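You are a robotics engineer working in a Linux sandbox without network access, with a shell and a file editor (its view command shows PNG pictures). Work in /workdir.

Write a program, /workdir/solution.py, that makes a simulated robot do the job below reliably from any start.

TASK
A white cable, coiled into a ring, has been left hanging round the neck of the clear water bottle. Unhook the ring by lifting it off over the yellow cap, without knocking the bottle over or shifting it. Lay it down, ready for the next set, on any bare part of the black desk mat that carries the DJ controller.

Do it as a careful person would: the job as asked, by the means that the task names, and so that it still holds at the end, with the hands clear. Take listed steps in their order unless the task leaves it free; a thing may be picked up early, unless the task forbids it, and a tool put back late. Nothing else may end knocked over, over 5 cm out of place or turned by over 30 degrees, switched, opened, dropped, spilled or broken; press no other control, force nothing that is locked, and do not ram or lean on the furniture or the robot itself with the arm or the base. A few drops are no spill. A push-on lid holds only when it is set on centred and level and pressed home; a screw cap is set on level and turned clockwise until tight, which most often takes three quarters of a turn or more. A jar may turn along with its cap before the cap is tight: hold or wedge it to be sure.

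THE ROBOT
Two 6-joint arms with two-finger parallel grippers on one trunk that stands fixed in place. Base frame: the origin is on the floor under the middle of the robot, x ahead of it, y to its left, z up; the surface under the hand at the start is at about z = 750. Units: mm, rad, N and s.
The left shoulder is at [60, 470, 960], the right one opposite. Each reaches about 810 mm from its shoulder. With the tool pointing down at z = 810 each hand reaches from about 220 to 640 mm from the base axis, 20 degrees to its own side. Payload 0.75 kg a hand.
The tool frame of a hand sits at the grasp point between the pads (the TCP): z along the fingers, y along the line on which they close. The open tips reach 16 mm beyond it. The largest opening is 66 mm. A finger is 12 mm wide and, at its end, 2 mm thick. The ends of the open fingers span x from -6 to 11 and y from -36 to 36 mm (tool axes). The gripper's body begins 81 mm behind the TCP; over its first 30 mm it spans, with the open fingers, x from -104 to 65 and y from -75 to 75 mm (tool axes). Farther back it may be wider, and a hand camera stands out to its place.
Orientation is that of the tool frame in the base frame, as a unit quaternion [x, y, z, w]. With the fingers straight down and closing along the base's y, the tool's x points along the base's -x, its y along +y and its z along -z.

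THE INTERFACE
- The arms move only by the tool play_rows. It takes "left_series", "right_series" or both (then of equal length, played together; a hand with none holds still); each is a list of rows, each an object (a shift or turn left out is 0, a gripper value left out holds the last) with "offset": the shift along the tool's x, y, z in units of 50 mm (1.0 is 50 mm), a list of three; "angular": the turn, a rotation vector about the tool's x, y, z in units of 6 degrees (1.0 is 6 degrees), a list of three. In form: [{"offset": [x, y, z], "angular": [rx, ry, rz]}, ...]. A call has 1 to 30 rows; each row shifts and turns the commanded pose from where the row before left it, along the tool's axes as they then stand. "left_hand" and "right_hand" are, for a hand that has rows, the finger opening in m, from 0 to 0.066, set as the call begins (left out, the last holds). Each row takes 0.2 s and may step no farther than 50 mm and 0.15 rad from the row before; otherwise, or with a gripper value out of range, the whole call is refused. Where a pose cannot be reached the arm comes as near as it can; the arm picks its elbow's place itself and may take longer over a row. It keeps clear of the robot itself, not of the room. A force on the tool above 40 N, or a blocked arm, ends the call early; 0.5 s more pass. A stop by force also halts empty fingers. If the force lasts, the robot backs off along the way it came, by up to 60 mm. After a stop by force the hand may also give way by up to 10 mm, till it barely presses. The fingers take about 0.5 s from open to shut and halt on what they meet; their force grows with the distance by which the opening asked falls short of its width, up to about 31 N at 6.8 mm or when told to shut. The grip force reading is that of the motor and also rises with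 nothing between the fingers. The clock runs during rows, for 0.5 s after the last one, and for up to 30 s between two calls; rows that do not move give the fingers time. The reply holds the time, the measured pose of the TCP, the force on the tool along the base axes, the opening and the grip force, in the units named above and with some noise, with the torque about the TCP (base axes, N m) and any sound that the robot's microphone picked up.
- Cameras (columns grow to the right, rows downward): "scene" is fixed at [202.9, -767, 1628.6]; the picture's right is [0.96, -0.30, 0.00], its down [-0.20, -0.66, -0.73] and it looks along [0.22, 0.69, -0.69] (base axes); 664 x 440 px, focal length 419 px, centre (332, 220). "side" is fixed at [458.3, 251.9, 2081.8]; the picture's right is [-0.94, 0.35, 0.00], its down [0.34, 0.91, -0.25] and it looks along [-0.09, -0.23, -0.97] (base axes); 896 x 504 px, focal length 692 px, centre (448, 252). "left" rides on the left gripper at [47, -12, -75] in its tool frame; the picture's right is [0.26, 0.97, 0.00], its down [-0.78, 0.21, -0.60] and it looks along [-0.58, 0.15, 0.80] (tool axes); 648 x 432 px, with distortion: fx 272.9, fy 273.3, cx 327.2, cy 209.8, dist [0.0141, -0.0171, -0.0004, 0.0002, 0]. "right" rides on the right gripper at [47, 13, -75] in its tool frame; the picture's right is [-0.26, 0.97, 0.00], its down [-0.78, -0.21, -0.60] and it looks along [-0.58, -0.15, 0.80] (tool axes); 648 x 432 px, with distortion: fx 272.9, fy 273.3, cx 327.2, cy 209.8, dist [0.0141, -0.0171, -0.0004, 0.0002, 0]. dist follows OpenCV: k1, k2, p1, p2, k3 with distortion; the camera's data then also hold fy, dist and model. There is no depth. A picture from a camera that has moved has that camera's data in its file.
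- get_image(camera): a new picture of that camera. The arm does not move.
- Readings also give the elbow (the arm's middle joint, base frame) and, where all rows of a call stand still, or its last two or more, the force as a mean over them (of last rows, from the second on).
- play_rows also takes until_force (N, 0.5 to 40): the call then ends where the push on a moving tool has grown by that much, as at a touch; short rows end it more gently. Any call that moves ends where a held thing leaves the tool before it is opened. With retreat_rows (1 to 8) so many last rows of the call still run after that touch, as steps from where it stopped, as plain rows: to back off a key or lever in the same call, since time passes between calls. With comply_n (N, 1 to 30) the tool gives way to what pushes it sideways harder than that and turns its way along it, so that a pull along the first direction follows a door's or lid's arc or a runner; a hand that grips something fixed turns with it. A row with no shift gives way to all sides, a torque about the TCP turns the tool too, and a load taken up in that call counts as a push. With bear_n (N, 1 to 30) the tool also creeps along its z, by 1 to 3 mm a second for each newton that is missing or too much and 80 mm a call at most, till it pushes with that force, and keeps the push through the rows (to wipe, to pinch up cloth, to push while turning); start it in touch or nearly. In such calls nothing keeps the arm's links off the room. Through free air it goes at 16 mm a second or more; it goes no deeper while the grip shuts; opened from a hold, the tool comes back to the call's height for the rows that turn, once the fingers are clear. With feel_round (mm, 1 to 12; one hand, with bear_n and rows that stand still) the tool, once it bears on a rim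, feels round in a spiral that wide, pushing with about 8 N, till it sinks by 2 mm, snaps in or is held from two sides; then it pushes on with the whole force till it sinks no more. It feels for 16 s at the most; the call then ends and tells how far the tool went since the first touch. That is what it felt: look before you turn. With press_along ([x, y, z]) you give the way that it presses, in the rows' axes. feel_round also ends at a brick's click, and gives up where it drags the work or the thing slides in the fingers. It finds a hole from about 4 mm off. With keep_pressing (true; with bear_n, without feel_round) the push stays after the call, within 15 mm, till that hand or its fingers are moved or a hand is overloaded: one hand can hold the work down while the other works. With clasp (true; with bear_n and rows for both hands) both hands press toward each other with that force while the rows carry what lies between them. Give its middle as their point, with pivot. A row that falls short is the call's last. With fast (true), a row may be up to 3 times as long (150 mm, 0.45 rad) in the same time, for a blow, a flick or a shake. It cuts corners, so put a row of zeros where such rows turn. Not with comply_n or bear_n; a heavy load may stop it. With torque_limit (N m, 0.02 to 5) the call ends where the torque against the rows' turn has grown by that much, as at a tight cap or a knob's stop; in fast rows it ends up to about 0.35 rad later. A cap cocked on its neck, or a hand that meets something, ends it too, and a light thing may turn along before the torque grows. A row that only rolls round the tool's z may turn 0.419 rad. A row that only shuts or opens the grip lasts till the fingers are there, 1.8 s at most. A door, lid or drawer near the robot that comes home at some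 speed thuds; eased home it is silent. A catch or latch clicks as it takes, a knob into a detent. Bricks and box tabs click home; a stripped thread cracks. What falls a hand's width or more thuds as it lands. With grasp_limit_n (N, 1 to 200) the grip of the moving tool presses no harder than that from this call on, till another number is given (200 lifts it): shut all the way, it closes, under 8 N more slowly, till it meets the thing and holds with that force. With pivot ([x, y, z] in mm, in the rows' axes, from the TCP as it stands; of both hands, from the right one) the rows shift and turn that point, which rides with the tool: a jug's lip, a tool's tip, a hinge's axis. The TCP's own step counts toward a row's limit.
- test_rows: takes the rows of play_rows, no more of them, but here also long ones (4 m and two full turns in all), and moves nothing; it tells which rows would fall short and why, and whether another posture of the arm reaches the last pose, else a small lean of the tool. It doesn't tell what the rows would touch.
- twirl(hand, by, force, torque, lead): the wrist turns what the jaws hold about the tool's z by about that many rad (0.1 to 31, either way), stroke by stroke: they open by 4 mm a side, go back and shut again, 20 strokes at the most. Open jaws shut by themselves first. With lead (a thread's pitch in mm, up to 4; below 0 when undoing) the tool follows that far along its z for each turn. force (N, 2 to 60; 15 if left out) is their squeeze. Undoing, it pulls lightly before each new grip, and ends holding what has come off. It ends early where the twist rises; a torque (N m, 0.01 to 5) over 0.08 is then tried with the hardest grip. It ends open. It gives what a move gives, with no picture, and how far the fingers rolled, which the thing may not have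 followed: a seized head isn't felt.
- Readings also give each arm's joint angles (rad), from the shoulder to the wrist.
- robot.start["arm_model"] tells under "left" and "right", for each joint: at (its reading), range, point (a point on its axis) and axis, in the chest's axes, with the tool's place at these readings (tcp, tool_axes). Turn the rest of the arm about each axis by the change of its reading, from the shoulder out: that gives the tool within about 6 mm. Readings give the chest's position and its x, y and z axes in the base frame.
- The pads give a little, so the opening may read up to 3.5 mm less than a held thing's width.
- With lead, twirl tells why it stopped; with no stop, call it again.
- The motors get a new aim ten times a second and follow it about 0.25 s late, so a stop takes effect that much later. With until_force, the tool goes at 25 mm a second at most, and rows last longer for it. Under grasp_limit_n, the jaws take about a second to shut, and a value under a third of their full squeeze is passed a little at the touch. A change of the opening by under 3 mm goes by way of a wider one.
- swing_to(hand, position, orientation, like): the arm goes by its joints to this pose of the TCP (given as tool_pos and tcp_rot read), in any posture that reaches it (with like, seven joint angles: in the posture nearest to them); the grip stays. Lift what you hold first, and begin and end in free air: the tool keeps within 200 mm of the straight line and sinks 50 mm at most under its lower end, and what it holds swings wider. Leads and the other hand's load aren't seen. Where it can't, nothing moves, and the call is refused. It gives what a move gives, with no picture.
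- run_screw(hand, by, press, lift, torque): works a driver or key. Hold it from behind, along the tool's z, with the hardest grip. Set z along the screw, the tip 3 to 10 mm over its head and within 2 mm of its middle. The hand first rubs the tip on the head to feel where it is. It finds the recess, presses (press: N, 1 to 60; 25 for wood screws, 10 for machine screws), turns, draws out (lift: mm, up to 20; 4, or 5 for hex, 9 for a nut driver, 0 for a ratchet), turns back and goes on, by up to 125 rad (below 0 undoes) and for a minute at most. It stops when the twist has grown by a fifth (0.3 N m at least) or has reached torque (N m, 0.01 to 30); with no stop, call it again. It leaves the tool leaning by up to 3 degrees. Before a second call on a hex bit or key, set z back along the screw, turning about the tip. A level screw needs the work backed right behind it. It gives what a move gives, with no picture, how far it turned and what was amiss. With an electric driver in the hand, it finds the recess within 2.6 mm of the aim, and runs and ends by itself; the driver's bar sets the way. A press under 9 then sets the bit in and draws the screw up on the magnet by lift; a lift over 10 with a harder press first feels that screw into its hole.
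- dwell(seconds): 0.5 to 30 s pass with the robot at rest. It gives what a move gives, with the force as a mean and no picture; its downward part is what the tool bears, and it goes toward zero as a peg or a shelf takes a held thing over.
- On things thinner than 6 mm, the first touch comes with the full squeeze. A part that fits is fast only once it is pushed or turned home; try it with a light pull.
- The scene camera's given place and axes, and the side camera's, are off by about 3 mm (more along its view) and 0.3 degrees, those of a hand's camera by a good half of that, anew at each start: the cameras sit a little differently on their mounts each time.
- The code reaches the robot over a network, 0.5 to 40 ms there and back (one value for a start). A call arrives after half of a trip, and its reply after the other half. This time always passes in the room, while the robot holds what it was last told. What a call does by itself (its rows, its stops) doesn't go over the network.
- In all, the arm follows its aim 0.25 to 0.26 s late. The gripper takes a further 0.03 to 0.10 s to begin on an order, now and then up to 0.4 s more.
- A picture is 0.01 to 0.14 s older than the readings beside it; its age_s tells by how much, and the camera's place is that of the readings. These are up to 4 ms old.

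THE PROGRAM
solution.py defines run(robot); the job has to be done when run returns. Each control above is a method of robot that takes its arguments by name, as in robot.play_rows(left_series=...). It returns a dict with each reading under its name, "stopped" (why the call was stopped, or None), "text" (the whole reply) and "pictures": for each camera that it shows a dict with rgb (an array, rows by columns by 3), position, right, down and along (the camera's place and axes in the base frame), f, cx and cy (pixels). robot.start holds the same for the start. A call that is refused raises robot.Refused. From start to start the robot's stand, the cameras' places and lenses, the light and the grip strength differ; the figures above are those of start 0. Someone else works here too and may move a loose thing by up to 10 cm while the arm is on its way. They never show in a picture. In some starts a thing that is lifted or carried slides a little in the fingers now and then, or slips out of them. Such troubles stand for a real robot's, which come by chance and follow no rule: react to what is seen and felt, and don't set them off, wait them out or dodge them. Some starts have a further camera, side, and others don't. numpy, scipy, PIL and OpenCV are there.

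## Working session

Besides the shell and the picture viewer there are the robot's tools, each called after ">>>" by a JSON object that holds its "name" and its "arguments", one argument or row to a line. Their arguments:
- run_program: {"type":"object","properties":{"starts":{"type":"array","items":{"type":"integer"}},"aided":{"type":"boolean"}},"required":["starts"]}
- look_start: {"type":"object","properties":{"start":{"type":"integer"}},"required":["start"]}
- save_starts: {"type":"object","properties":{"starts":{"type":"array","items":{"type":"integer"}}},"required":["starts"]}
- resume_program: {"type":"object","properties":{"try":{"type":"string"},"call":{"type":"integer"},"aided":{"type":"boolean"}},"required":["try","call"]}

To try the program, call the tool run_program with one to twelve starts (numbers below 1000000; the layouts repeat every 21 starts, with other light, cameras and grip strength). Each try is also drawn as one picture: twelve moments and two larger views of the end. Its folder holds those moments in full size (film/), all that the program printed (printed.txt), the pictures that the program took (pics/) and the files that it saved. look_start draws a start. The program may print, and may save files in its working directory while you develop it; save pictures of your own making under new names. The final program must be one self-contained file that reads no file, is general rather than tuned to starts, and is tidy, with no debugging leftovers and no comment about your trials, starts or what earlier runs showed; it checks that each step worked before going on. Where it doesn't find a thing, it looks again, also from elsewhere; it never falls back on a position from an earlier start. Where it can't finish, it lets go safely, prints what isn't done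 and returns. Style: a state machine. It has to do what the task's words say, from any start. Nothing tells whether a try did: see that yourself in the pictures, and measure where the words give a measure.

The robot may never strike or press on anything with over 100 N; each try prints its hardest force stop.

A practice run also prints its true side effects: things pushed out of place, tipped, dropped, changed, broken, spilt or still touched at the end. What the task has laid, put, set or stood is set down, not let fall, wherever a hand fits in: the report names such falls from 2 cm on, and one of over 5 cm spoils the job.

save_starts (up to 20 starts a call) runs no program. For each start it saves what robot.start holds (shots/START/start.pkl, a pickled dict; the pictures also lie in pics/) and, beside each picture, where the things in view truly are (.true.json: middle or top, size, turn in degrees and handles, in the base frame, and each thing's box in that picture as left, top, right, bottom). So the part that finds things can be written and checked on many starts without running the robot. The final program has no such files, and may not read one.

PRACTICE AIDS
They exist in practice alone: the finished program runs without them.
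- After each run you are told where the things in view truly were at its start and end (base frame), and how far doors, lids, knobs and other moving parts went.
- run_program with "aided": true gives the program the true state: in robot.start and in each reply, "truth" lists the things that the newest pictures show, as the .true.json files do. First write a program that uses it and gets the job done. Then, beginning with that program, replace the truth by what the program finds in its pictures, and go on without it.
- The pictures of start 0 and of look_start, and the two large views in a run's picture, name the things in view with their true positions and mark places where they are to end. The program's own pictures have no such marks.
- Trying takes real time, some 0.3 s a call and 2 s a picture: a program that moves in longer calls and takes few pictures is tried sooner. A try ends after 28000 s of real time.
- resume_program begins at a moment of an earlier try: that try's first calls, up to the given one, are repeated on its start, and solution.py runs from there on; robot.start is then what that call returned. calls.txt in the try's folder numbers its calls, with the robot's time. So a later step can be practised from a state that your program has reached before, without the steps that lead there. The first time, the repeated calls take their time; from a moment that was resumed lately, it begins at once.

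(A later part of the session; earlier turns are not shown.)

View /workdir/runs/020_start31001/film.png

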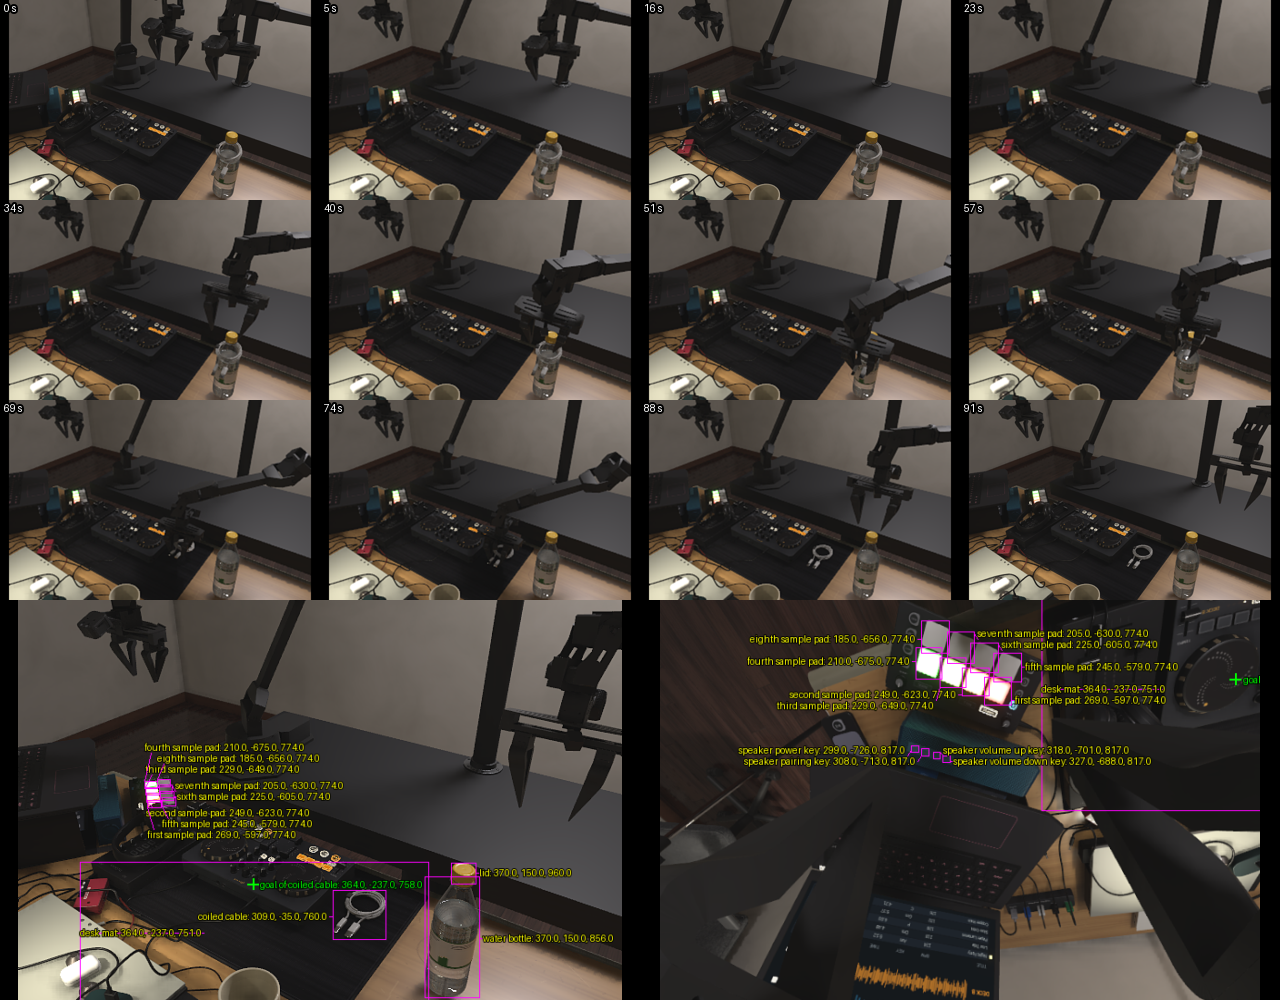

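View /workdir/runs/020_start41011/film.png

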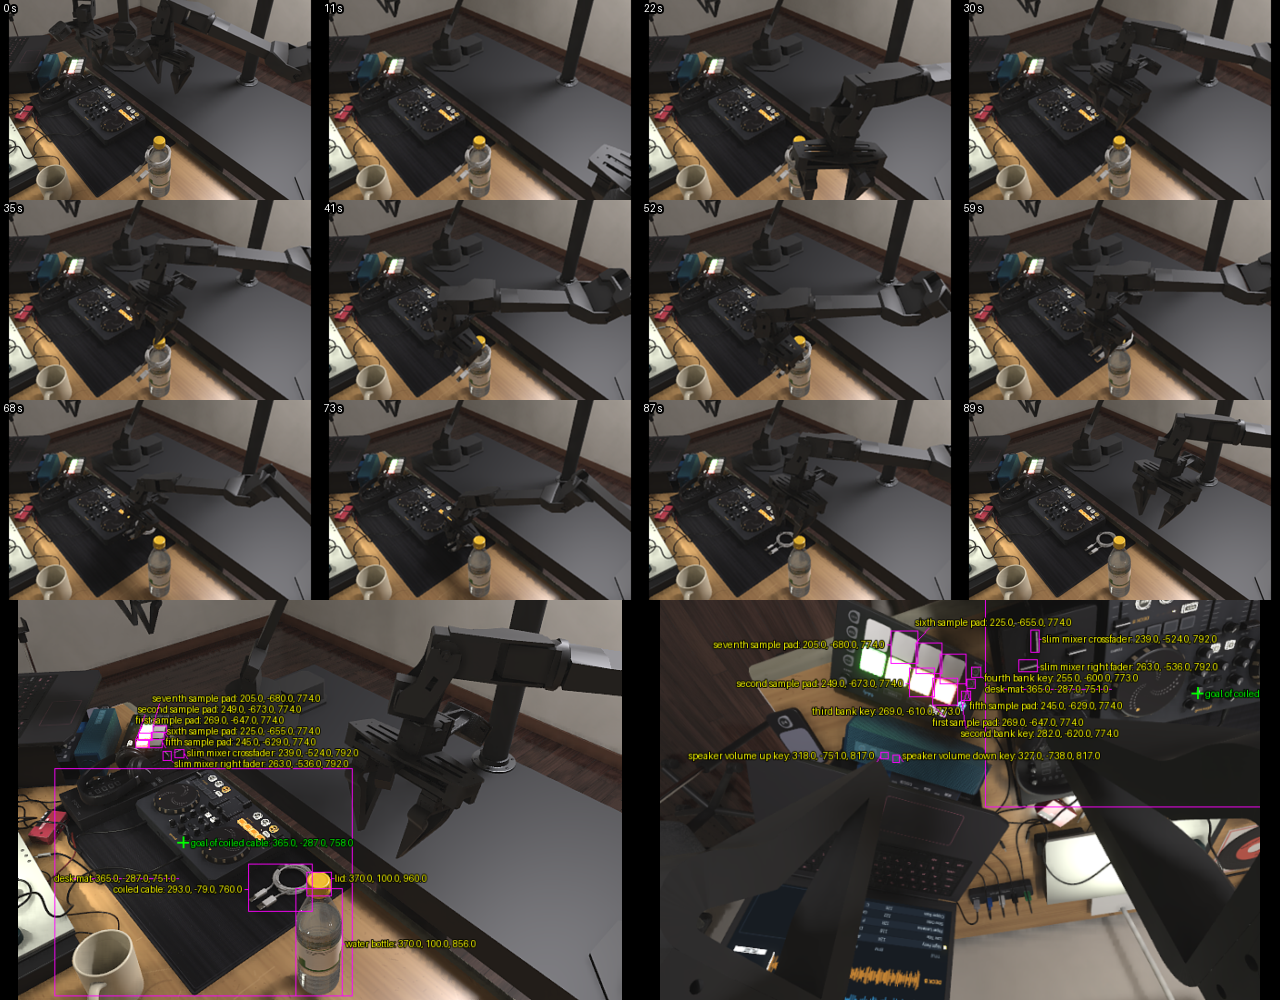

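View /workdir/runs/020_start42012/film.png

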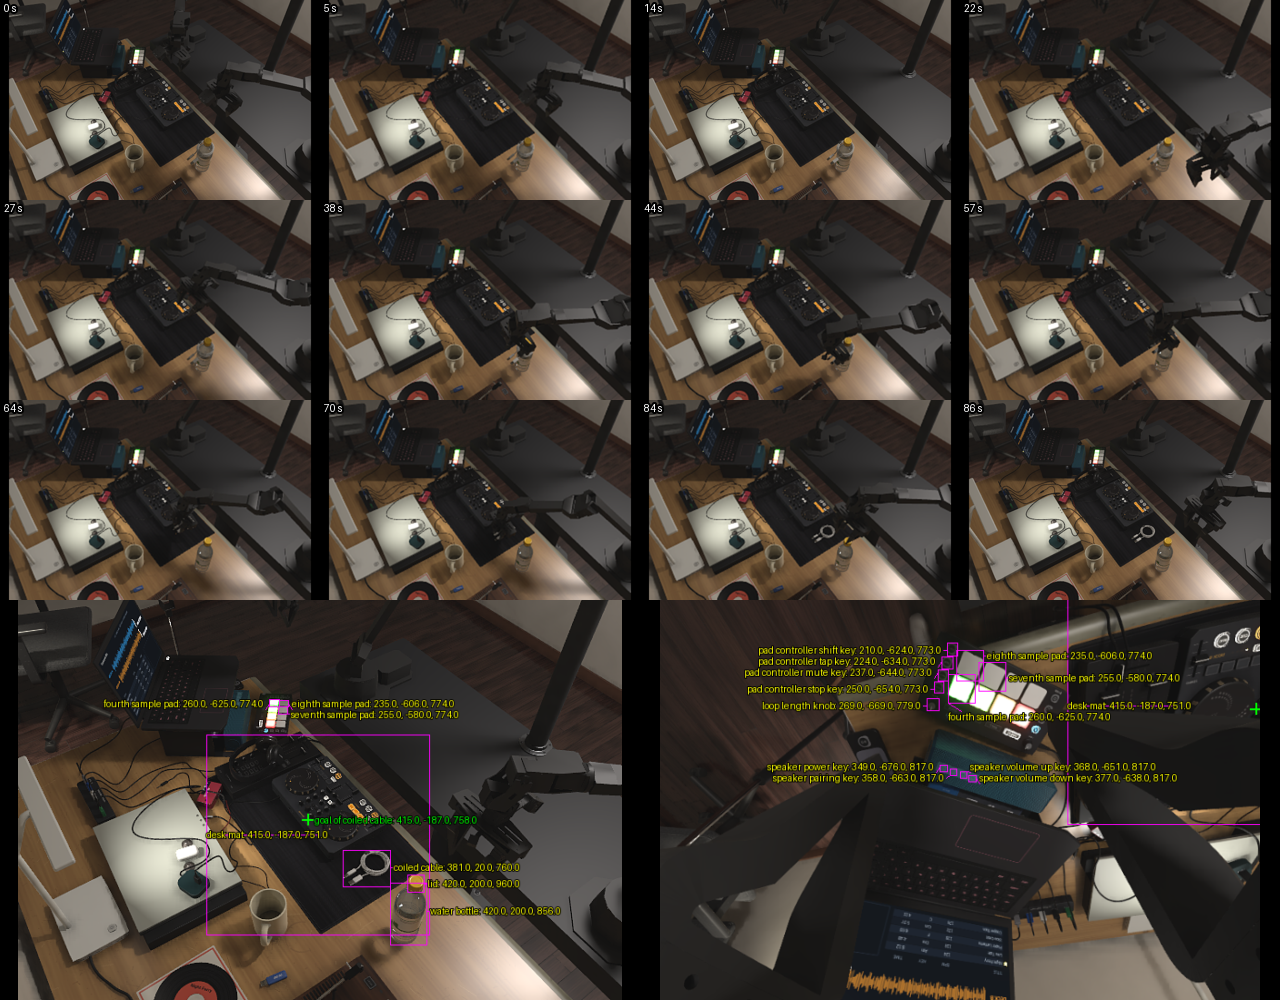

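```bash
cd /workdir && sed -n 330,800p solution.py
```

```text
    prior = np.linalg.inv(covariance)
    state, found = start.copy(), {}
    for left in np.linspace(1, 0, rounds):
        normal, pull = prior.copy(), -prior @ state
        for name, figure in figures.items():
            place = figure.place(state)
            points, normals = figure.trace(place)
            found[name] = 0.0
            if len(points) == 0:
                continue
            pixels = view.pixels(apply(place, points))
            spread = 1.5 * (figure.spread / 1.5) ** left
            offset, trust = edge_offsets(figure.measure, pixels, normals, spread, figure.contrast)
            probes = [view.pixels(apply(figure.place(state + probe), points)) for probe in 1e-4 * np.eye(len(state))]
            slopes = ((np.array(probes) - pixels) * normals).sum(axis=-1) / 1e-4
            normal += (slopes * trust * figure.weight) @ slopes.T
            pull += slopes @ (trust * figure.weight * offset)
            found[name] = trust.sum() / (len(trust) + 5)
        state += np.linalg.solve(normal, pull)
    return state, np.linalg.inv(normal), found


# ---------------------------------------------------------------- finding things

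DESK = Grid((150, -760), (800, 760), 4.0)
DESK_FINE = Grid((150, -500), (720, 760), 2.0)
MAT = Grid(-MAT_SIZE / 2 - 8, MAT_SIZE / 2 + 8, 4.0)  # in the mat's own frame
ON_MAT = np.all(np.abs(MAT.xy) < MAT_SIZE / 2, axis=-1)


def beside(image, shift):
    """For each cell of the fine grid, the value that lies this shift away from it."""
    return np.roll(image, np.round(-shift[:2] / DESK_FINE.cell).astype(int), axis=(0, 1))


def cap_scores(view):
    """How much each place of the desk looks as if a yellow disc of the cap's size were above it."""
    yellow, seen = view.at(view.yellow - 2 * view.orange, DESK_FINE.at(CAP_TOP_Z - CAP_HEIGHT / 2))
    yellow = blurred(yellow, 0.7)
    wood = np.percentile(yellow, 85)
    steps = []
    for way in circle(CAP_RADIUS, 16):
        rim = np.maximum.reduce([beside(yellow, part * way) for part in (0.4, 0.6, 0.8, 1.0)])
        around = np.maximum(beside(yellow, 1.7 * way), beside(yellow, 2.2 * way))
        steps.append(rim - around - 0.5 * np.maximum(wood - around, 0))
    return blurred(np.sort(steps, axis=0)[1:8].mean(axis=0) * seen, 1.5)


def coil_scores(view, floor=MAT_Z):
    """How much each place looks like the middle of a white coil that lies at the height floor."""
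    white, seen = view.at(view.white, DESK_FINE.at(floor + LYING_HEIGHT))
    white = blurred(white, 0.7)
    ridges = []
    for way in circle(1.0, 20):
        sides = np.maximum(beside(white, (COIL_INNER - 6) * way), beside(white, (COIL_OUTER + 6) * way))
        ridge = beside(white, COIL_RADIUS * way) - sides
        ridges.append(np.clip(ridge / 0.3, -0.3, 1) * beside(seen, COIL_RADIUS * way))
    return np.mean(ridges, axis=0)


def match_ring(view, poses, reach=24):
    """The pose, shifted by up to reach pixels, whose outline lies best on white edges; and its score."""
    smooth = blurred(view.white, 1.0)
    slope = [cv2.Sobel(smooth, -1, *order) / 4 for order in ((1, 0), (0, 1))]
    ways = circle(1.0, 16)[:, :2]
    falls = [np.clip(-(a * slope[0] + b * slope[1]) / 0.25, -0.3, 1) * (view.hidden == 0) for a, b in ways]
    falls = [np.pad(blurred(cv2.dilate(fall.astype(np.float32), disc(1)), 1.0), reach) for fall in falls]
    size, best = 2 * reach + 1, (None, 0.0)
    for candidate in poses:
        place = inverse(view.pose) @ candidate
        points, normals = view.outline(RING_SHAPE, place, view.hidden, 4.0)
        weights = np.where(points[:, 0] > COIL_OUTER + 1, 2.0, 1.0)
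        score = np.zeros((size, size), np.float32)
        pixels = np.round(view.pixels(apply(place, points))).astype(int)
        for (u, v), way, weight in zip(pixels, (normals @ ways.T).argmax(axis=1), weights):
            score += weight * falls[way][v:v + size, u:u + size]
        score /= weights.sum() + 10
        if score.max() > best[1]:
            shift = np.array(np.unravel_index(score.argmax(), score.shape))[::-1] - reach
            best = view.pose @ shifted(place, np.r_[shift / view.focal * place[2, 3], 0]), score.max()
    return best


def find_mat(views):
    """Pose of the dark rectangle of the mat's size that stands out best, and how well it does."""
    layers = [view.at(view.light, DESK.at(MAT_Z)) for view in views]
    layers = [np.where(seen, light - np.percentile(light[seen], 75), np.nan) for light, seen in layers if seen.any()]
    middle = DESK.xy.mean(axis=(0, 1))
    local = Grid((-560, -800), (560, 800), DESK.cell)
    rows, columns = np.round(MAT_SIZE / DESK.cell / 2).astype(int)
    best = (None, 0.0)
    for yaw in np.arange(-30, 30.1, 1.5) * DEG:
        xy = middle + local.xy @ turn(yaw * Z)[:2, :2].T
        light = np.array([DESK.read(layer.astype(np.float32), xy, np.nan) for layer in layers])
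        dark = np.clip((-light - 0.35) / 0.35, 0, 1)
        sides = []
        for axis, half, span in ((0, rows, (2 * columns, 1)), (1, columns, (1, 2 * rows))):
            for sign in (1, -1):
                inside, outside = np.roll(dark, 2 * sign, axis + 1), np.roll(dark, -sign, axis + 1)
                edge = np.nan_to_num(np.maximum(inside - outside, 0)).mean(axis=0)
                sides.append(np.roll(cv2.blur(edge, span), -sign * half, axis))
        filled = cv2.blur(np.nan_to_num(dark, nan=0.7).mean(axis=0), (2 * columns, 2 * rows))
        score = np.sqrt(np.maximum((sides[0] + sides[1]) * (sides[2] + sides[3]), 0)) * filled ** 2
        if score.max() > best[1]:
            centre = xy[np.unravel_index(score.argmax(), score.shape)]
            best = pose((*centre, MAT_Z), turn(yaw * Z)), score.max()
    return best


def bare_margins(view, mat):
    """For each place of the mat, how far around it the view shows nothing but bare mat."""
    light, seen = view.at(blurred(view.light, 0.7), apply(mat, MAT.at(0)))
    light, seen = blurred(light, 0.75), seen & ON_MAT
    dark = light < (np.percentile(light[seen], 30) if seen.any() else 0) + 0.5
    even = length(np.dstack(np.gradient(light, MAT.cell))) < 0.015
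    return cv2.distanceTransform((seen & dark & even).astype(np.uint8), cv2.DIST_L2, 5) * MAT.cell

# ---------------------------------------------------------------- tracking

class Tracker:
    """Kalman filter that follows the things through the hand camera's pictures.

    It also estimates how far the hand truly lies from where its motors read it. While the ring is
    held, its pose is kept in the tool's frame.
    """
    HAND, CAP, RING, MAT = slice(0, 6), slice(6, 9), slice(9, 15), slice(15, 18)

    def __init__(self, reading, camera):
        self.reading = reading
        self.mount = inverse(camera) @ reading  # the tool in the camera's frame
        self.mount_shift = np.zeros(3)
        self.error = np.zeros(6)
        self.cap = self.ring = self.mat = None
        self.held = False
        self.covariance = np.eye(18)
        self.forget(self.HAND, [6] * 3 + [3.5 * DEG] * 3)

    def forget(self, part, sigmas):
        self.covariance[part] = self.covariance[:, part] = 0
        self.loosen(part, sigmas)

    def loosen(self, part, sigmas):
        self.covariance[part, part] += np.diag(np.square(sigmas))

    @property
    def hand(self):
        return nudged(self.reading, self.error)

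    @property
    def ring_pose(self):
        return self.hand @ self.ring if self.held else self.ring

    def as_read(self, hand):
        """What the motors will read when the hand truly has this pose."""
        return nudged(hand, -self.error)

    def tool_place(self):
        return shifted(self.mount, self.mount_shift)

    def moved(self, reading):
        step = step_between(self.reading, reading)
        way = length(step[:3]) + 150 * length(step[3:])
        self.reading = reading
        self.loosen(self.HAND, [min(0.07 * way, 4)] * 3 + [min(0.02 * way, 0.8) * DEG] * 3)

    def adopt(self, view, opening):
        """Give a view of the hand camera its best known pose, and mark where the fingers hide it."""
        self.moved(view.pose @ self.mount)
        view.pose = self.hand @ inverse(self.tool_place())
        view.hidden = view.mask(finger_shape(opening, 75), self.tool_place(), grow=4)

    def calibrate(self, view, opening):
        """Find how the camera sits on its mount from where it shows the fingertips."""
        def tips(place):
            points, normals = view.outline(finger_shape(opening, 30), place, np.zeros_like(view.hidden))
            return points[points[:, 2] > -10], normals[points[:, 2] > -10]

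        figure = Figure(tips, lambda shift: shifted(self.mount, shift), -view.light, 0.25, 7.0, 0.15)
        shift, _, found = fit_figures(view, {"tips": figure}, 1.5 ** 2 * np.eye(3), np.zeros(3))
        if found["tips"] > 0.5:
            self.mount_shift = shift

    def set_mat(self, mat):
        self.mat = mat
        self.forget(self.MAT, [7, 7, 0.8 * DEG])

    def set_cap(self, place):
        self.cap = np.r_[place, CAP_TOP_Z]
        self.forget(self.CAP, [30, 30, 1])

    def set_hanging_ring(self, ring):
        self.ring, self.held = ring, False
        self.forget(self.RING, [2.5] * 3 + [3 * DEG, 3 * DEG, 10 * DEG])
        tie = np.eye(18)
        tie[self.RING.start:self.RING.start + 3, self.CAP] = np.eye(3)
        self.covariance = tie @ self.covariance @ tie.T

    def set_lying_ring(self, ring):
        self.ring, self.held = ring, False
        self.forget(self.RING, [20, 20, 6, 6 * DEG, 6 * DEG, 10 * DEG])

    def set_held_ring(self, ring):
        self.ring, self.held = inverse(self.hand) @ ring, True
        self.forget(self.RING, [1.5] * 3 + [2 * DEG] * 3)

    def loosen_grip(self):
        """A held ring may slide a little, but above all it pivots between the pads."""
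        pivoting = np.eye(6)
        pivoting[:3, 3:] = np.cross(np.eye(3), self.ring[:3, 3] - PINCH_POINT).T
        spread = pivoting * [0.7, 0.5, 0.5, 0.7 * DEG, 3 * DEG, 1 * DEG]
        self.covariance[self.RING, self.RING] += spread @ spread.T

    def mat_after(self, step):
        return nudged(self.mat, np.r_[step[:2], 0, 0, 0, step[2]])

    def figures(self, view, start):
        def from_base(state):
            return self.tool_place() @ inverse(nudged(self.reading, self.error + state[self.HAND]))

        def cap(state):
            return from_base(state) @ pose(self.cap + state[self.CAP])

        def ring(state):
            return (self.tool_place() if self.held else from_base(state)) @ nudged(self.ring, state[self.RING])

        def mat(state):
            return from_base(state) @ self.mat_after(state[self.MAT])

        figures, by_cap, by_ring, cap_distance = {}, view.hidden, view.hidden, 0.0
        if self.cap is not None and cap(start)[2, 3] > 40:
            by_cap = view.hidden | view.mask(CAP_SHAPE, cap(start), grow=3)
            cap_distance = length(cap(start)[:3, 3])
            figures["cap"] = Figure(lambda place: view.outline(CAP_SHAPE, place, by_ring),
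                                    cap, view.yellow, 0.3, 7.0, 0.15)
        if self.ring is not None and ring(start)[2, 3] > 40:
            nearer = [piece for piece in RING_SHAPE if length(apply(ring(start), piece[0])) < cap_distance]
            by_ring = view.hidden | view.mask(nearer, ring(start), grow=3)
            figures["ring"] = Figure(lambda place: view.outline(RING_SHAPE, place, by_cap),
                                     ring, view.white, 0.15, 4.0, 0.08)
        if self.mat is not None:
            figures["mat"] = Figure(lambda place: view.border(MAT_BORDER, place, by_cap | by_ring),
                                    mat, -view.light, 0.45, 20.0, 0.03)
        return figures

    def update(self, view, seen_ring=None):
        """Fit the things to an adopted view; seen_ring is where the ring was roughly seen in it."""
        self.loosen(self.HAND, [0.5] * 3 + [0.2 * DEG] * 3)
        self.loosen(self.CAP, [0.4, 0.4, 0.1])
        if self.held:
            self.loosen_grip()
        else:
            self.loosen(self.RING, [0.3] * 3 + [0.3 * DEG] * 3)
        start = np.zeros(18)
        if seen_ring is not None:
            seen = inverse(self.hand) @ seen_ring if self.held else seen_ring
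            miss = step_between(self.ring, seen)
            if self.held:
                start[self.RING] = miss
            else:
                start[:3] = -miss[:3]
        state, self.covariance, found = fit_figures(view, self.figures(view, start), self.covariance, start)
        self.error = self.error + state[self.HAND]
        if self.mat is not None:
            self.mat = self.mat_after(state[self.MAT])
        if self.cap is not None:
            self.cap = self.cap + state[self.CAP]
        if self.ring is not None:
            self.ring = nudged(self.ring, state[self.RING])
        view.pose = self.hand @ inverse(self.tool_place())
        return found


# ---------------------------------------------------------------- the arms

class Interrupted(Exception):
    """A step could not be carried through."""


class Arm:
    """One arm, moved by the poses that its motors read.

    Friction and sag make each joint rest short of its command, so every command leads the wanted
    angle in the direction of travel. The leads are learnt from the moves themselves.
    """
    FRICTION = np.array([4, 20, 13, 4, 7, 6]) / 1000
    MOST_SAG = 0.045
    MOST_MISS = 50.0

    def __init__(self, robot, side):
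        self.robot, self.side = robot, side
        model = robot.start["arm_model"][side]
        chest = pose(robot.start["chest position"], np.array(robot.start["chest axes"]).T)
        self.used = length(np.array(model["axis"])) > 0.5
        self.model_angles = np.array(model["at"])[self.used]
        self.limits = np.array(model["range"])[self.used]
        self.pivots = apply(chest, model["point"])[self.used]
        self.axes = np.array(model["axis"])[self.used] @ chest[:3, :3].T
        self.axes /= length(self.axes)[:, None]
        self.model_tool = chest @ pose(model["tcp"], Rotation.from_matrix(np.transpose(model["tool_axes"])).as_matrix())
        self.shoulder = self.pivots[1]
        self.sag, self.friction, self.ways = np.zeros(6), self.FRICTION.copy(), np.zeros(6)
        self.read(robot.start)
        self.aim = self.pose

    def read(self, reply):
        rotation = Rotation.from_quat(reply[f"{self.side}_tcp_rot"]).as_matrix()
        self.pose = pose(reply[f"{self.side}_tool_pos"], rotation)
        self.angles = self.solve(self.pose, np.array(reply[f"{self.side}_joint angles"])[self.used])
        self.opening = reply[f"{self.side}_width"]
        self.upward_force = reply[f"{self.side}_force"][2]

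    def forward(self, angles):
        """The tool's pose at these joint angles, and its Jacobian."""
        frame, pivots, axes = np.eye(4), [], []
        for pivot, axis, angle in zip(self.pivots, self.axes, angles - self.model_angles):
            pivots.append(apply(frame, pivot))
            axes.append(frame[:3, :3] @ axis)
            rotation = turn(axis * angle)
            frame = frame @ pose(pivot - rotation @ pivot, rotation)
        tool = frame @ self.model_tool
        return tool, np.vstack([np.cross(axes, tool[:3, 3] - pivots).T, np.transpose(axes)])

    def solve(self, target, angles):
        """Joint angles for a pose, in the posture of the given ones."""
        for _ in range(60):
            tool, jacobian = self.forward(angles)
            step = np.linalg.lstsq(jacobian, step_between(tool, target), rcond=None)[0]
            angles = angles + step / max(1, np.abs(step).max() / 0.2)
            if np.abs(step).max() < 1e-6:
                break
        angles[5] = (angles[5] + np.pi) % (2 * np.pi) - np.pi
        return angles

    def stretch(self, tool):
        """Distance from the shoulder to the wrist at a pose of the tool."""
        return length(tool[:3, 3] - WRIST_LENGTH * tool[:3, 2] - self.shoulder)

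    def inward(self, point):
        """The level direction from a point toward the shoulder."""
        way = (self.shoulder - point) * (1, 1, 0)
        return way / length(way)

    def eased(self, tool, stretch, most):
        """The pose, leant toward the shoulder by at most this angle to come down to this stretch."""
        lean = np.clip((self.stretch(tool) - stretch) / (0.85 * WRIST_LENGTH), 0, most)
        return nudged(tool, np.r_[0, 0, 0, lean * np.cross(Z, self.inward(tool[:3, 3]))])

    def sweep(self, start, end, pace):
        """Poses, at most pace mm apart, on the way from one set of joint angles to another."""
        speeds = np.array([self.forward(angles)[1] @ (end - start) for angles in np.linspace(start, end, 4)])
        count = max(*length(speeds[:, :3]) / pace, *length(speeds[:, 3:]) / 0.12, *np.abs(end - start) / 0.12)
        return [self.forward(angles)[0] for angles in np.linspace(start, end, int(count) + 2)[1:]]

    def series(self, aims):
        """The rows that lead the command through some poses, as the robot's controls take them."""
        rows = []
        for start, end in zip([self.aim, *aims], aims):
            shift, spin = step_between(start, end).reshape(2, 3) @ start[:3, :3]
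            rows.append({"offset": np.round(shift / 50, 7).tolist(), "angular": np.round(spin / (6 * DEG), 7).tolist()})
        return {f"{self.side}_series": rows}

    def reaches(self, *poses, spare=0.0):
        """Whether the arm can go through the poses with this angle to spare in its joints."""
        way = [self.angles]
        for tool in poses:
            if self.stretch(tool) > LONGEST_STRETCH:
                return False
            way.extend(np.linspace(way[-1], self.solve(tool, way[-1]), 7)[1:])
            if np.any((way[-1] < self.limits[:, 0] + spare) | (way[-1] > self.limits[:, 1] - spare)):
                return False
        reply = self.robot.test_rows(**self.series([self.forward(angles)[0] for angles in way[1:]]))
        return "fall short" not in reply["text"]

    def halt(self, reason):
        self.aim, self.ways = self.pose, np.zeros(6)
        raise Interrupted(reason)

    def play(self, aims, opening=None):
        hand = {} if opening is None else {f"{self.side}_hand": opening / 1000}
        for first in range(0, len(aims), 30):
            part = aims[first:first + 30]
            reply = self.robot.play_rows(**self.series(part), **hand)
            self.read(reply)
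            if reply["stopped"] or "out of reach" in reply["text"]:
                self.halt(reply["stopped"] or "the arm has fallen short")
            self.aim = part[-1]

    def grip(self, opening):
        self.play([self.aim] * 3, opening)

    def follow(self, poses, pace, learn=True):
        """Go through the poses, by at most pace mm in a row."""
        poses = [self.eased(tool, LONGEST_STRETCH, 15 * DEG) for tool in poses]
        if any(self.stretch(tool) > LONGEST_STRETCH + 6 for tool in poses):
            raise Interrupted("a pose is out of reach")
        aims, angles = [], self.angles
        command = self.solve(self.aim, angles)
        for tool in poses:
            wanted = self.solve(tool, angles)
            driven = np.abs(wanted - angles) > 0.0015
            self.ways = np.where(driven, np.sign(wanted - angles), self.ways)
            lead = self.sag + self.ways * self.friction
            if np.abs(angles + lead - command).max() > 0.01:
                aims += self.sweep(command, angles + lead, 35)
                command = angles + lead
            aims += self.sweep(command, wanted + lead, pace)
            angles, command = wanted, wanted + lead
        slow = pace <= FINE_PACE
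        self.play(aims if slow else aims + aims[-1:] * 2)
        if length(self.pose[:3, 3] - poses[-1][:3, 3]) > self.MOST_MISS:
            self.halt("the arm has not followed its command")
        if learn and slow:
            short = np.clip(angles - self.angles, -0.02, 0.02) * driven
            self.sag = np.clip(self.sag + 0.5 * short, -self.MOST_SAG, self.MOST_SAG)
            self.friction = np.clip(self.friction + 0.25 * self.ways * short, 0.4 * self.FRICTION, 1.6 * self.FRICTION)


# ---------------------------------------------------------------- planning

def hand_boxes(opening):
    """Boxes in the tool's frame that enclose the fingers, the gripper's body and the camera."""
    fingers = [((-near, far), (-opening / 2 - wide, opening / 2 + wide), zs) for near, far, wide, zs in
               ((9, 17, 12, (-15, TIP_LENGTH)), (17, 27, 24, (-50, -15)), (28, 28, 40, (-81, -50)))]
    return fingers + [((-104, 65), (-75, 75), (-250, -81)), ((30, 85), (-40, 15), (-120, -58))]


def bottle_points(cap):
    heights = np.linspace(BOTTLE_PROFILE[0][0], 0, 19)
    radii = np.interp(heights, *np.transpose(BOTTLE_PROFILE))
    return cap + np.vstack([circle(radius, 12) + height * Z for radius, height in zip(radii, heights)])


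def clearance(points, frame, boxes):
    """Least distance from the points to boxes that are given in a frame."""
    local, boxes = apply(inverse(frame), points)[:, None], np.array(boxes, float)
    return length(np.maximum(np.maximum(boxes[..., 0] - local, local - boxes[..., 1]), 0)).min()


@dataclass
class Grasp:
    tool: np.ndarray  # the tool's pose in the ring's frame
    opening: float
    width: float
    cost: float

    def fingertips(self):
        """Where the open fingertips are, in the ring's frame."""
        return apply(self.tool, np.vstack(finger_shape(self.opening, 0)))


def grasps(side, hanging):
    """The ways to take hold of the ring: across both plugs or, if it lies, across the coil's strands."""
    if hanging:
        pinch, best_lean, places = PINCH_POINT, -8 * side, [(PLUG_MIDDLE, 0.0, 56.0, 33.0, 0.0)]
    else:
        pinch, best_lean = np.r_[PINCH_POINT[:2], TIP_LENGTH - LYING_HEIGHT], 0
        places = [(PLUG_MIDDLE * (1, 1, 0), 0.0, 52.0, 33.0, 0.0)]
        places += [(COIL_RADIUS * turn(angle * Z)[:, 0], angle + 90 * DEG, 32.0, 9.0, 12.0)
                   for angle in np.arange(60, 301, 30) * DEG]
    for point, yaw, opening, width, cost in places:
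        for about in (0, np.pi):
            for lean in (0, -8, 8, -16, 16, -24, 24, -32, 32):
                rotation = turn(yaw * Z) @ turn(lean * DEG * Y) @ spun(about, -side)
                tool = pose(point - rotation @ pinch, rotation)
                yield Grasp(tool, opening, width, cost + 0.5 * abs(lean - best_lean) + 3 * about)


# ---------------------------------------------------------------- the job

class State(Enum):
    SURVEY = auto()
```

```bash
cd /workdir && sed -n 800,1293p solution.py; ls runs/020_start31001 runs/020_start31001/film
```

```text
    SURVEY = auto()
    MAP_MAT = auto()
    FIND_BOTTLE = auto()
    FIND_RING = auto()
    SEARCH_DESK = auto()
    APPROACH = auto()
    GRASP = auto()
    UNHOOK = auto()
    PICK_UP = auto()
    CARRY = auto()
    LAY = auto()
    VERIFY = auto()
    WITHDRAW = auto()
    RECOVER = auto()
    GIVE_UP = auto()
    DONE = auto()


class Job:
    """Each state is a method of the same name that gives the next state."""
    MOST_SETBACKS = 4  # in any one state
    YAWS = np.arange(0, 360, 6) * DEG

    def __init__(self, robot):
        self.robot = robot
        self.arm, self.other_arm = Arm(robot, "left"), Arm(robot, "right")
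        self.fixed_cameras = [name for name in robot.start["pictures"] if name not in ("left", "right")]
        self.tracker = Tracker(self.arm.pose, View(robot.start["pictures"]["left"]).pose)
        self.views = []
        self.margins = np.zeros(ON_MAT.shape, np.float32)
        self.grip = None
        self.spot = None  # where the ring is to lie, in the mat's frame
        self.lost_at = None  # where the ring was when it was last followed
        self.set_down = False  # whether the ring last left the fingers by being set down
        self.laid = False  # whether it has been seen to lie on the bare mat

    def run(self):
        state, setbacks = State.SURVEY, Counter()
        while state is not State.DONE:
            try:
                state = getattr(self, state.name.lower())()
            except (Interrupted, self.robot.Refused) as trouble:
                print(f"{state.name}: {trouble}")
                setbacks[state] += 1
                retry, last_resort = (state, State.DONE) if state is State.GIVE_UP else (State.RECOVER, State.GIVE_UP)
                state = retry if setbacks[state] < self.MOST_SETBACKS else last_resort
        print("The ring lies on the bare mat." if self.laid else "Not done: the ring is not seen on the bare mat.")

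    # ---- seeing

    def picture(self, camera):
        return View(self.robot.get_image(camera=camera)["pictures"][camera])

    def hand_view(self):
        view = self.picture("left")
        self.tracker.adopt(view, self.arm.opening)
        return view

    def view_from(self, tool):
        """Go to a pose and take a picture there; also gives how well the known things fit it."""
        self.travel(tool)
        view = self.hand_view()
        return view, self.tracker.update(view)

    def lock_on(self, view, pose_lists, least_fit, restart=lambda tracker, ring: None):
        """Take the ring to be where it fits the view best, trying the best match of each list of poses.

        Gives how well the known things then fit, or None if the ring is not seen.
        """
        best, best_fit = None, least_fit
        for poses in pose_lists:
            ring, score = match_ring(view, poses)
            if score > RING_MATCH:
                tracker = copy.deepcopy(self.tracker)
                restart(tracker, ring)
                fit = tracker.update(copy.copy(view), ring).get("ring", 0)
                if fit > best_fit:
                    best, best_fit = ring, fit
        if best is None:
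            return None
        restart(self.tracker, best)
        return self.tracker.update(view, best)

    def look(self):
        """Follow the ring into a new picture of the hand camera; gives how well the known things fit it."""
        view, tracker = self.hand_view(), self.tracker
        slips = [pivoted(tracker.hand, tracker.ring, 24)] if tracker.held else []
        found = self.lock_on(view, [[tracker.ring_pose], *slips], RING_FIT)
        if not found:
            raise Interrupted("the ring is not seen where it was")
        return found

    def lookout_views(self):
        """Pictures of the desk from one lookout after another."""
        for place in LOOKOUTS:
            tool = self.overhead(np.r_[place, DESK_Z], SAFE_Z + 40)
            if self.arm.reaches(tool):
                yield self.view_from(tool)[0]

    def guesses(self, scores_in, least):
        """Places worth a close look: by the pictures at hand, then from one lookout after another."""
        tried = []
        for views in chain([self.views], ([view] for view in self.lookout_views())):
            scores = sum(blurred(cv2.dilate(scores_in(view).clip(0), disc(4)), 2.0) for view in views)
            for place in DESK_FINE.peaks(scores, least, 3):
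                if all(length(place - other) > 30 for other in tried):
                    tried.append(place)
                    yield place

    def margin(self, points):
        """The least margin of bare mat round some points, which are given in the mat's frame."""
        return MAT.read(self.margins, points[None, :, :2]).min()

    def hooked(self):
        """Whether the ring is round the bottle's neck or right above it."""
        return length((self.tracker.cap - self.tracker.ring_pose[:3, 3])[:2]) < COIL_INNER

    def ring_to_grasp(self):
        """The ring's pose; one that lies nearly flat is taken as level, since its slant is hard to see."""
        ring = self.tracker.ring
        return levelled(ring) if slant(ring) < FLAT_SLANT and not self.hooked() else ring

    def holding(self):
        return self.tracker.held and self.arm.opening > 4

    # ---- moving

    def move(self, poses, pace=FINE_PACE, learn=True):
        try:
            self.arm.follow([self.tracker.as_read(tool) for tool in poses], pace, learn)
        finally:
            self.tracker.moved(self.arm.pose)
        if self.tracker.held and not self.holding():
            raise Interrupted("the ring has left the fingers")

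    def room(self, tool, opening=None):
        """Clearance between the bottle and the hand with what it holds."""
        if self.tracker.cap is None:
            return np.inf
        bottle = bottle_points(self.tracker.cap)
        room = clearance(bottle, tool, hand_boxes(opening or self.arm.opening))
        return min(room, clearance(bottle, tool @ self.tracker.ring, [RING_BOX])) if self.tracker.held else room

    def lift_for(self, tool, room):
        """How far a pose has to be raised to have this clearance."""
        return next(up for up in count_from(0, 5) if self.room(shifted(tool, up * Z)) >= room)

    def travel(self, goal):
        """Go to a pose, as high over the direct way as it takes to keep clear of the bottle and the rest."""
        tracker, arm = self.tracker, self.arm
        end = arm.solve(arm.eased(tracker.as_read(goal), LONGEST_STRETCH, 15 * DEG), arm.angles)
        count = int(max(length(goal[:3, 3] - tracker.hand[:3, 3]) / 25, np.abs(end - arm.angles).max() / 0.2)) + 2
        poses = [nudged(arm.forward(angles)[0], tracker.error) for angles in np.linspace(arm.angles, end, count)]
        margins = np.minimum(self.room(poses[0]) + 10 * np.arange(count), self.room(goal) + 10 * np.arange(count)[::-1])
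        lifts = np.array([self.lift_for(tool, min(margin, BERTH) - 1) for tool, margin in zip(poses, margins)])
        places, direct = np.array(poses)[:, :2, 3], np.array(poses)[:, 2, 3]
        ramps = np.minimum(*(direct[i] + 2 * length(places - places[i]) for i in (0, -1))).clip(max=CRUISE_Z)
        needed = (direct + lifts) * (lifts > 0)
        heights = np.maximum.reduce([direct, ramps, needed, np.r_[needed[1:], 0], np.r_[0, needed[:-1]]])
        heights = np.minimum(np.maximum.accumulate(heights), np.maximum.accumulate(heights[::-1])[::-1])
        self.move([shifted(tool, up * Z) for tool, up in zip(poses, heights - direct)] + [goal], 28)

    def overhead(self, point, level):
        """A pose at this level from which the hand camera looks down on a point, leaning as the reach asks."""
        inward = self.arm.inward(point)
        upright = turn(-15 * DEG * Y) @ turn(np.pi * Z) @ FINGERS_DOWN
        for lean in np.arange(0, 35, 2) * DEG:
            tool = pose(point + 35 * X + (level - point[2]) * (Z + np.tan(lean) * inward),
                        turn(lean * np.cross(Z, inward)) @ upright)
            if self.arm.stretch(tool) < EASY_STRETCH:
                break
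        return tool

    def eased(self, tool, most):
        """The pose, leant by at most this angle so that the arm need not stretch for it."""
        return nudged(self.arm.eased(self.tracker.as_read(tool), EASY_STRETCH, most), self.tracker.error)

    def parked(self, arm):
        return pose(PARKING * (1, np.sign(arm.shoulder[1]), 1), FINGERS_DOWN)

    def servo(self, goal, tolerance, tries):
        """Correct the hand's pose by what the camera sees till it is close to goal(); says whether it is."""
        for tried in range(tries):
            self.move([goal()])
            self.look()
            miss = step_between(self.tracker.hand, goal())
            if max(length(miss[:3]), 50 * length(miss[3:])) < tolerance * (1 + 0.15 * tried):
                return True
        return False

    def touch_down(self, goal, beyond=30):
        """Lower the hand in small steps, at most so far beyond the pose goal; says whether something stopped it."""
        free_force = self.arm.upward_force
        for up in range(9, -beyond, -4):
            self.move([shifted(goal, up * Z)], 5, learn=False)
            if self.tracker.hand[2, 3] - goal[2, 3] - up > 6 or self.arm.upward_force - free_force > 16:
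                self.move([shifted(self.tracker.hand, Z)], 5, learn=False)
                return True
        return False

    def lowest(self, tool, ring):
        """Height of the lowest point of the fingers and a ring, whose pose is given in the tool's frame."""
        return apply(tool, np.vstack([apply(ring, RING_POINTS), *finger_shape(self.arm.opening, 0)]))[:, 2].min()

    def lowered(self, tool, up, ring=None):
        """The pose at the height that leaves this much between the mat's level and the hand with its ring."""
        return shifted(tool, (MAT_Z + up - self.lowest(tool, self.tracker.ring if ring is None else ring)) * Z)

    def laying(self, spot):
        """The hand's pose that puts the ring on a spot of the mat."""
        return self.eased(self.tracker.mat @ spot @ self.grip.tool, 7 * DEG)

    def let_go(self):
        """Open the fingers gently and draw them out the way they came."""
        tracker = self.tracker
        tracker.ring, tracker.held = tracker.ring_pose, False
        if self.arm.opening < self.grip.opening - 12:
            self.arm.grip(self.arm.opening + 8)
        self.arm.grip(self.grip.opening)
        way = np.clip(SAFE_Z - tracker.hand[2, 3], 0, HOVER)
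        self.move([tracker.hand @ pose(-part * way * Z) for part in (0.3, 1.0)])

    def put_down(self):
        """Lower the held ring back round the neck if it is over it, else onto the desk."""
        tracker = self.tracker
        if self.hooked():
            ring = tracker.hand @ inverse(self.grip.tool)
            home = hanging_ring(tracker.cap, heading(ring), upside(ring)) @ self.grip.tool
            self.move([shifted(tracker.hand, (tracker.cap - tracker.ring_pose[:3, 3]) * (1, 1, 0)), home], 8)
        else:
            tool = self.lowered(tracker.hand if self.spot is None else self.laying(self.spot), 30)
            self.travel(tool)
            self.touch_down(self.lowered(tool, 0, inverse(self.grip.tool)))

    def get_clear(self):
        """Free the hand from the ring, wherever that is, and stop following it."""
        if self.holding():
            self.put_down()
        if self.grip is not None:
            self.let_go()
        if self.tracker.ring is not None:
            self.lost_at = self.tracker.ring[:3, 3]
        self.tracker.ring = self.grip = None

    # ---- choosing

    def choose_grasp(self):
        """The cheapest grasp that keeps clear of the bottle and of the things on the mat, and is in reach."""
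        tracker, ring, hanging = self.tracker, self.ring_to_grasp(), self.hooked()
        options = []
        for grasp in grasps(upside(ring), hanging):
            tool = ring @ grasp.tool
            room = min(self.room(tool @ pose(-back * Z), grasp.opening) for back in (0, 25, 50))
            tips = apply(inverse(tracker.mat) @ ring, grasp.fingertips())
            crowded = not hanging and np.all(np.abs(tips[:, :2]) < MAT_SIZE / 2 - 10) and self.margin(tips) < 2
            strain = max(self.arm.stretch(tool) - EASY_STRETCH, 0)
            if room > 8:
                options.append((grasp.cost - min(room, 20) + 20 * crowded + 0.3 * strain, grasp))
        for _, grasp in sorted(options, key=lambda option: option[0]):
            way_in = (tracker.as_read(ring @ grasp.tool @ pose(-back * Z)) for back in (25, -3))
            if self.arm.reaches(*way_in, spare=0.1):
                return grasp
        raise Interrupted("the hand can't get at the ring")

    def choose_spot(self):
        """A pose for the ring, in the mat's frame, that has bare mat all round and is easy to reach."""
        tracker = self.tracker
        carried = inverse(tracker.mat) @ tracker.hand @ inverse(self.grip.tool)
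        places = MAT.xy[::2, ::2][self.margins[::2, ::2] > COIL_OUTER]
        options = []
        for change in np.arange(-180, 180, 15) * DEG if len(places) else []:
            ring = lying_ring((0, 0), 0, heading(carried) + change, upside(carried))
            margins = MAT.read(self.margins, places[:, None] + apply(ring, RING_POINTS)[:, :2])
            fits = margins.min(axis=1) > 6
            for place, margin in zip(places[fits], margins[fits]):
                spot = shifted(ring, np.r_[place, 0])
                strain = max(self.arm.stretch(tracker.mat @ spot @ self.grip.tool) - EASY_STRETCH, 0)
                crowding = np.mean(np.maximum(45 - margin, 0) ** 3) ** (1 / 3)
                options.append((12 * abs(change) + 0.006 * strain ** 2 + crowding, spot))
        best_cost, best = np.inf, None
        for cost, spot in sorted(options, key=lambda option: option[0]):
            if cost >= best_cost:
                break
            tool = self.laying(spot)
            room = self.room(tool, self.grip.opening)
            cost += 0.6 * max(40 - room, 0)
            way_down = (tracker.as_read(shifted(tool, up * Z)) for up in (HOVER, 0))
            if room > 20 and cost < best_cost and self.arm.reaches(*way_down, spare=0.1):
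                best_cost, best = cost, spot
        if best is None:
            raise Interrupted("no bare part of the mat is in reach")
        return best

    # ---- the states

    def survey(self):
        """With both arms out of the way, find the mat in the fixed cameras' pictures."""
        self.other_arm.follow([self.parked(self.other_arm)], 35)
        self.travel(self.parked(self.arm))
        self.arm.grip(FULL_OPENING)
        view = self.picture("left")
        self.tracker = Tracker(self.arm.pose, view.pose)
        self.tracker.calibrate(view, self.arm.opening)
        self.views = [self.picture(camera) for camera in self.fixed_cameras]
        mat, score = find_mat(self.views)
        if score < MAT_MATCH:
            self.views += self.lookout_views()
            mat, score = find_mat(self.views)
        if score < MAT_MATCH:
            raise Interrupted("the mat is not found")
        self.tracker.set_mat(mat)
        return State.MAP_MAT

    def map_mat(self):
        """Find the bare parts of the mat, with a close look at its end toward the arm."""
        surveyed = self.tracker.mat
        end = apply(surveyed, (MAT_SIZE[1] / 2 - 70) * Y)
        view, _ = self.view_from(self.overhead(end, SAFE_Z))
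        maps = [bare_margins(other, surveyed) for other in self.views] + [bare_margins(view, self.tracker.mat)]
        self.margins = np.max(maps + [self.margins], axis=0)
        self.views.append(view)
        return State.FIND_BOTTLE

    def find_bottle(self):
        """Find the cap, and make sure of it by seeing it in the same place from two poses of the hand."""
        for guess in self.guesses(cap_scores, CAP_MATCH):
            tool = self.overhead(np.r_[guess, CAP_TOP_Z], SAFE_Z + 40)
            if not self.arm.reaches(tool):
                continue
            view, _ = self.view_from(tool)
            for place in DESK_FINE.peak_near(cap_scores(view), guess, CAP_MATCH):
                before = copy.deepcopy(self.tracker)
                self.tracker.set_cap(place)
                self.tracker.update(view)
                view, found = self.view_from(shifted(self.overhead(self.tracker.cap, SAFE_Z), 20 * X))
                if found.get("cap", 0) > CAP_FIRST_FIT:
                    self.views.append(view)
                    return State.FIND_RING
                self.tracker = before
                self.tracker.moved(self.arm.pose)
        raise Interrupted("the bottle is not found")

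    def find_ring(self):
        """Look for the ring round the bottle's neck, from straight above and then from either side."""
        def hang(tracker, ring):
            tracker.set_hanging_ring(hanging_ring(tracker.cap, heading(ring), upside(ring)))

        for aside in (0, 30, -30):
            view, _ = self.view_from(shifted(self.overhead(self.tracker.cap, SAFE_Z), aside * Y))
            poses = [[hanging_ring(self.tracker.cap, yaw, side) for yaw in self.YAWS] for side in (1, -1)]
            if self.lock_on(view, poses, HANGING_FIT, hang):
                return State.APPROACH
        return State.SEARCH_DESK

    def search_desk(self):
        """Look for a ring that lies on the desk, round the place where it was lost or else round the bottle."""
        middle = self.tracker.cap if self.lost_at is None else self.lost_at
        near = length(DESK_FINE.xy - middle[:2]) < STRAY_RADIUS
        for guess in self.guesses(lambda view: coil_scores(view) * near, COIL_MATCH):
            tools = (self.overhead(np.r_[guess, MAT_Z], level) for level in np.linspace(CRUISE_Z, SAFE_Z, 5))
            tool = next((tool for tool in tools if self.room(tool) > 30 and self.arm.reaches(tool)), None)
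            if tool is None:
                continue
            view, _ = self.view_from(tool)
            poses = [[lying_ring(place, floor, yaw, side) for yaw in self.YAWS] for floor in FLOORS
                     for place in DESK_FINE.peak_near(coil_scores(view, floor), guess, COIL_MATCH) for side in (1, -1)]
            if self.lock_on(view, poses, LYING_FIT, Tracker.set_lying_ring):
                poses = [[self.tracker.ring @ pose(rotation=spun(yaw, side)) for yaw in self.YAWS] for side in (1, -1)]
                self.lock_on(view, poses, LYING_FIT, Tracker.set_lying_ring)
                return State.VERIFY if self.set_down else State.APPROACH
        raise Interrupted("the ring is not found")

    def approach(self):
        """Bring the open fingers round the ring in stages, with a look at each."""
        def poised(back):
            lean = max(back - 25, 0) / 8 * DEG
            return lambda: self.eased(self.ring_to_grasp() @ self.grip.tool @ pose(-back * Z), lean)

        self.grip = self.choose_grasp()
        self.travel(poised(100)())
        self.arm.grip(self.grip.opening)
        if self.look().get("cap", 0) < CAP_FIT and self.hooked():
            raise Interrupted("the bottle is not where it was")
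        self.servo(poised(55), 8, 2)
        self.servo(poised(25), 4, 3)
        if not self.servo(poised(0 if self.hooked() else 12), 2, 8):
            raise Interrupted("the hand does not settle at the ring")
        if not self.hooked():
            self.touch_down(poised(0)(), beyond=7)
        return State.GRASP

    def grasp(self):
        self.arm.grip(self.grip.width + 8)
        self.arm.grip(0)
        self.set_down = False
        if abs(self.arm.opening - self.grip.width) > 5:
            raise Interrupted("the fingers have not caught the ring")
        self.tracker.set_held_ring(self.tracker.ring)
        self.look()
        return State.UNHOOK if self.hooked() else State.PICK_UP

    def unhook(self):
        """Raise the ring step by step with the bottle's neck in its middle, and level it on the way."""
        tracker = self.tracker
        for _ in range(20):
            ring = tracker.ring_pose
            if apply(ring, RING_POINTS)[:, 2].min() > tracker.cap[2] + 22:
                return State.CARRY
            if slant(ring) > STEEPEST_SLANT:
                raise Interrupted("the ring has tipped in the fingers")
            free = ring[2, 3] > tracker.cap[2] + HANG_OFFSET[2] + 7
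            tilt = step_between(ring, levelled(ring))[3:]
            tilt *= free * 3 * DEG / max(length(tilt), 3 * DEG)
            centring = (tracker.cap - ring[:3, 3])[:2] * (1.0 if free else 0.4)
            rise = np.clip(20 - 3 * length(centring), 3, 15)
            self.move([nudged(ring, np.r_[centring, rise, tilt]) @ inverse(tracker.ring)], 8)
            self.look()
        raise Interrupted("the ring does not come off the bottle")

    def pick_up(self):
        """Raise a ring that is not on the bottle clear of the low things on the desk, and away from the bottle."""
        tracker = self.tracker
        for _ in range(6):
            rise = np.clip(MAT_Z + HOVER - self.lowest(tracker.hand, tracker.ring), 0, 30)
            crowding = np.clip(BERTH + 10 - self.room(tracker.hand), 0, 30)
            if max(rise, crowding) < 10:
                return State.CARRY
            away = (tracker.ring_pose[:3, 3] - tracker.cap) * (1, 1, 0)
            self.move([shifted(tracker.hand, rise * Z + crowding * away / length(away))])
            self.look()
        raise Interrupted("the ring does not come off the desk")

    def carry(self):
        """Take the ring to above a bare spot, and see that it is still in the fingers."""
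        self.spot = self.choose_spot()
        self.travel(self.lowered(self.laying(self.spot), HOVER))
        self.look()
        return State.LAY

    def lay(self):
        """Lower the ring till the mat stops the hand, and let go of it."""
        self.servo(lambda: self.lowered(self.laying(self.spot), 30), 5, 2)
        self.servo(lambda: self.lowered(self.laying(self.spot), 14), 4, 3)
        if not self.touch_down(self.lowered(self.laying(self.spot), 0, inverse(self.grip.tool))):
            raise Interrupted("the mat is not felt beneath the hand")
        self.set_down = True
        self.let_go()
        place, ring = apply(self.tracker.mat, self.spot[:3, 3]), self.tracker.ring
        self.tracker.set_lying_ring(lying_ring(place, MAT_Z, heading(ring), upside(ring)))
        return State.VERIFY

    def verify(self):
        """See that the ring lies flat on bare mat; if it does not, it is taken up again."""
        self.look()
        ring = inverse(self.tracker.mat) @ self.tracker.ring
        self.laid = self.margin(apply(ring, RING_POINTS)) > 0 and slant(ring) < FLAT_SLANT and ring[2, 3] < 25
        if not self.laid:
            self.set_down = False
            raise Interrupted("the ring does not lie flat on bare mat")
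        return State.WITHDRAW

    def withdraw(self):
        """See that the bottle still stands in its place, and take the hand away."""
        self.tracker.ring = None
        _, found = self.view_from(self.overhead(self.tracker.cap, SAFE_Z))
        if found.get("cap", 0) < CAP_FIT:
            print("The bottle is not seen where it stood.")
        self.travel(self.overhead(self.tracker.cap + 100 * self.arm.inward(self.tracker.cap), SAFE_Z + 50))
        return State.DONE

    def recover(self):
        """Go on if the ring is still in the fingers; else get clear and look at everything afresh."""
        if self.laid:
            return State.WITHDRAW
        if self.holding():
            view = self.hand_view()
            poses = pivoted(self.tracker.hand, inverse(self.grip.tool), 96)
            if self.lock_on(view, [poses], RING_FIT, Tracker.set_held_ring):
                if not self.hooked():
                    return State.PICK_UP
                if slant(self.tracker.ring_pose) < STEEPEST_SLANT:
                    return State.UNHOOK
        self.get_clear()
        return State.SURVEY

    def give_up(self):
        """Leave the ring in a safe place and take the hand away."""
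        self.get_clear()
        self.travel(self.parked(self.arm))
        return State.DONE


def run(robot):
    Job(robot).run()
runs/020_start31001:
calls.txt
film
film.png
pics
printed.txt
solution.py

runs/020_start31001/film:
00_0s.png
01_5s.png
02_16s.png
03_23s.png
04_34s.png
05_40s.png
06_51s.png
07_57s.png
08_69s.png
09_74s.png
10_88s.png
11_91s.png
```

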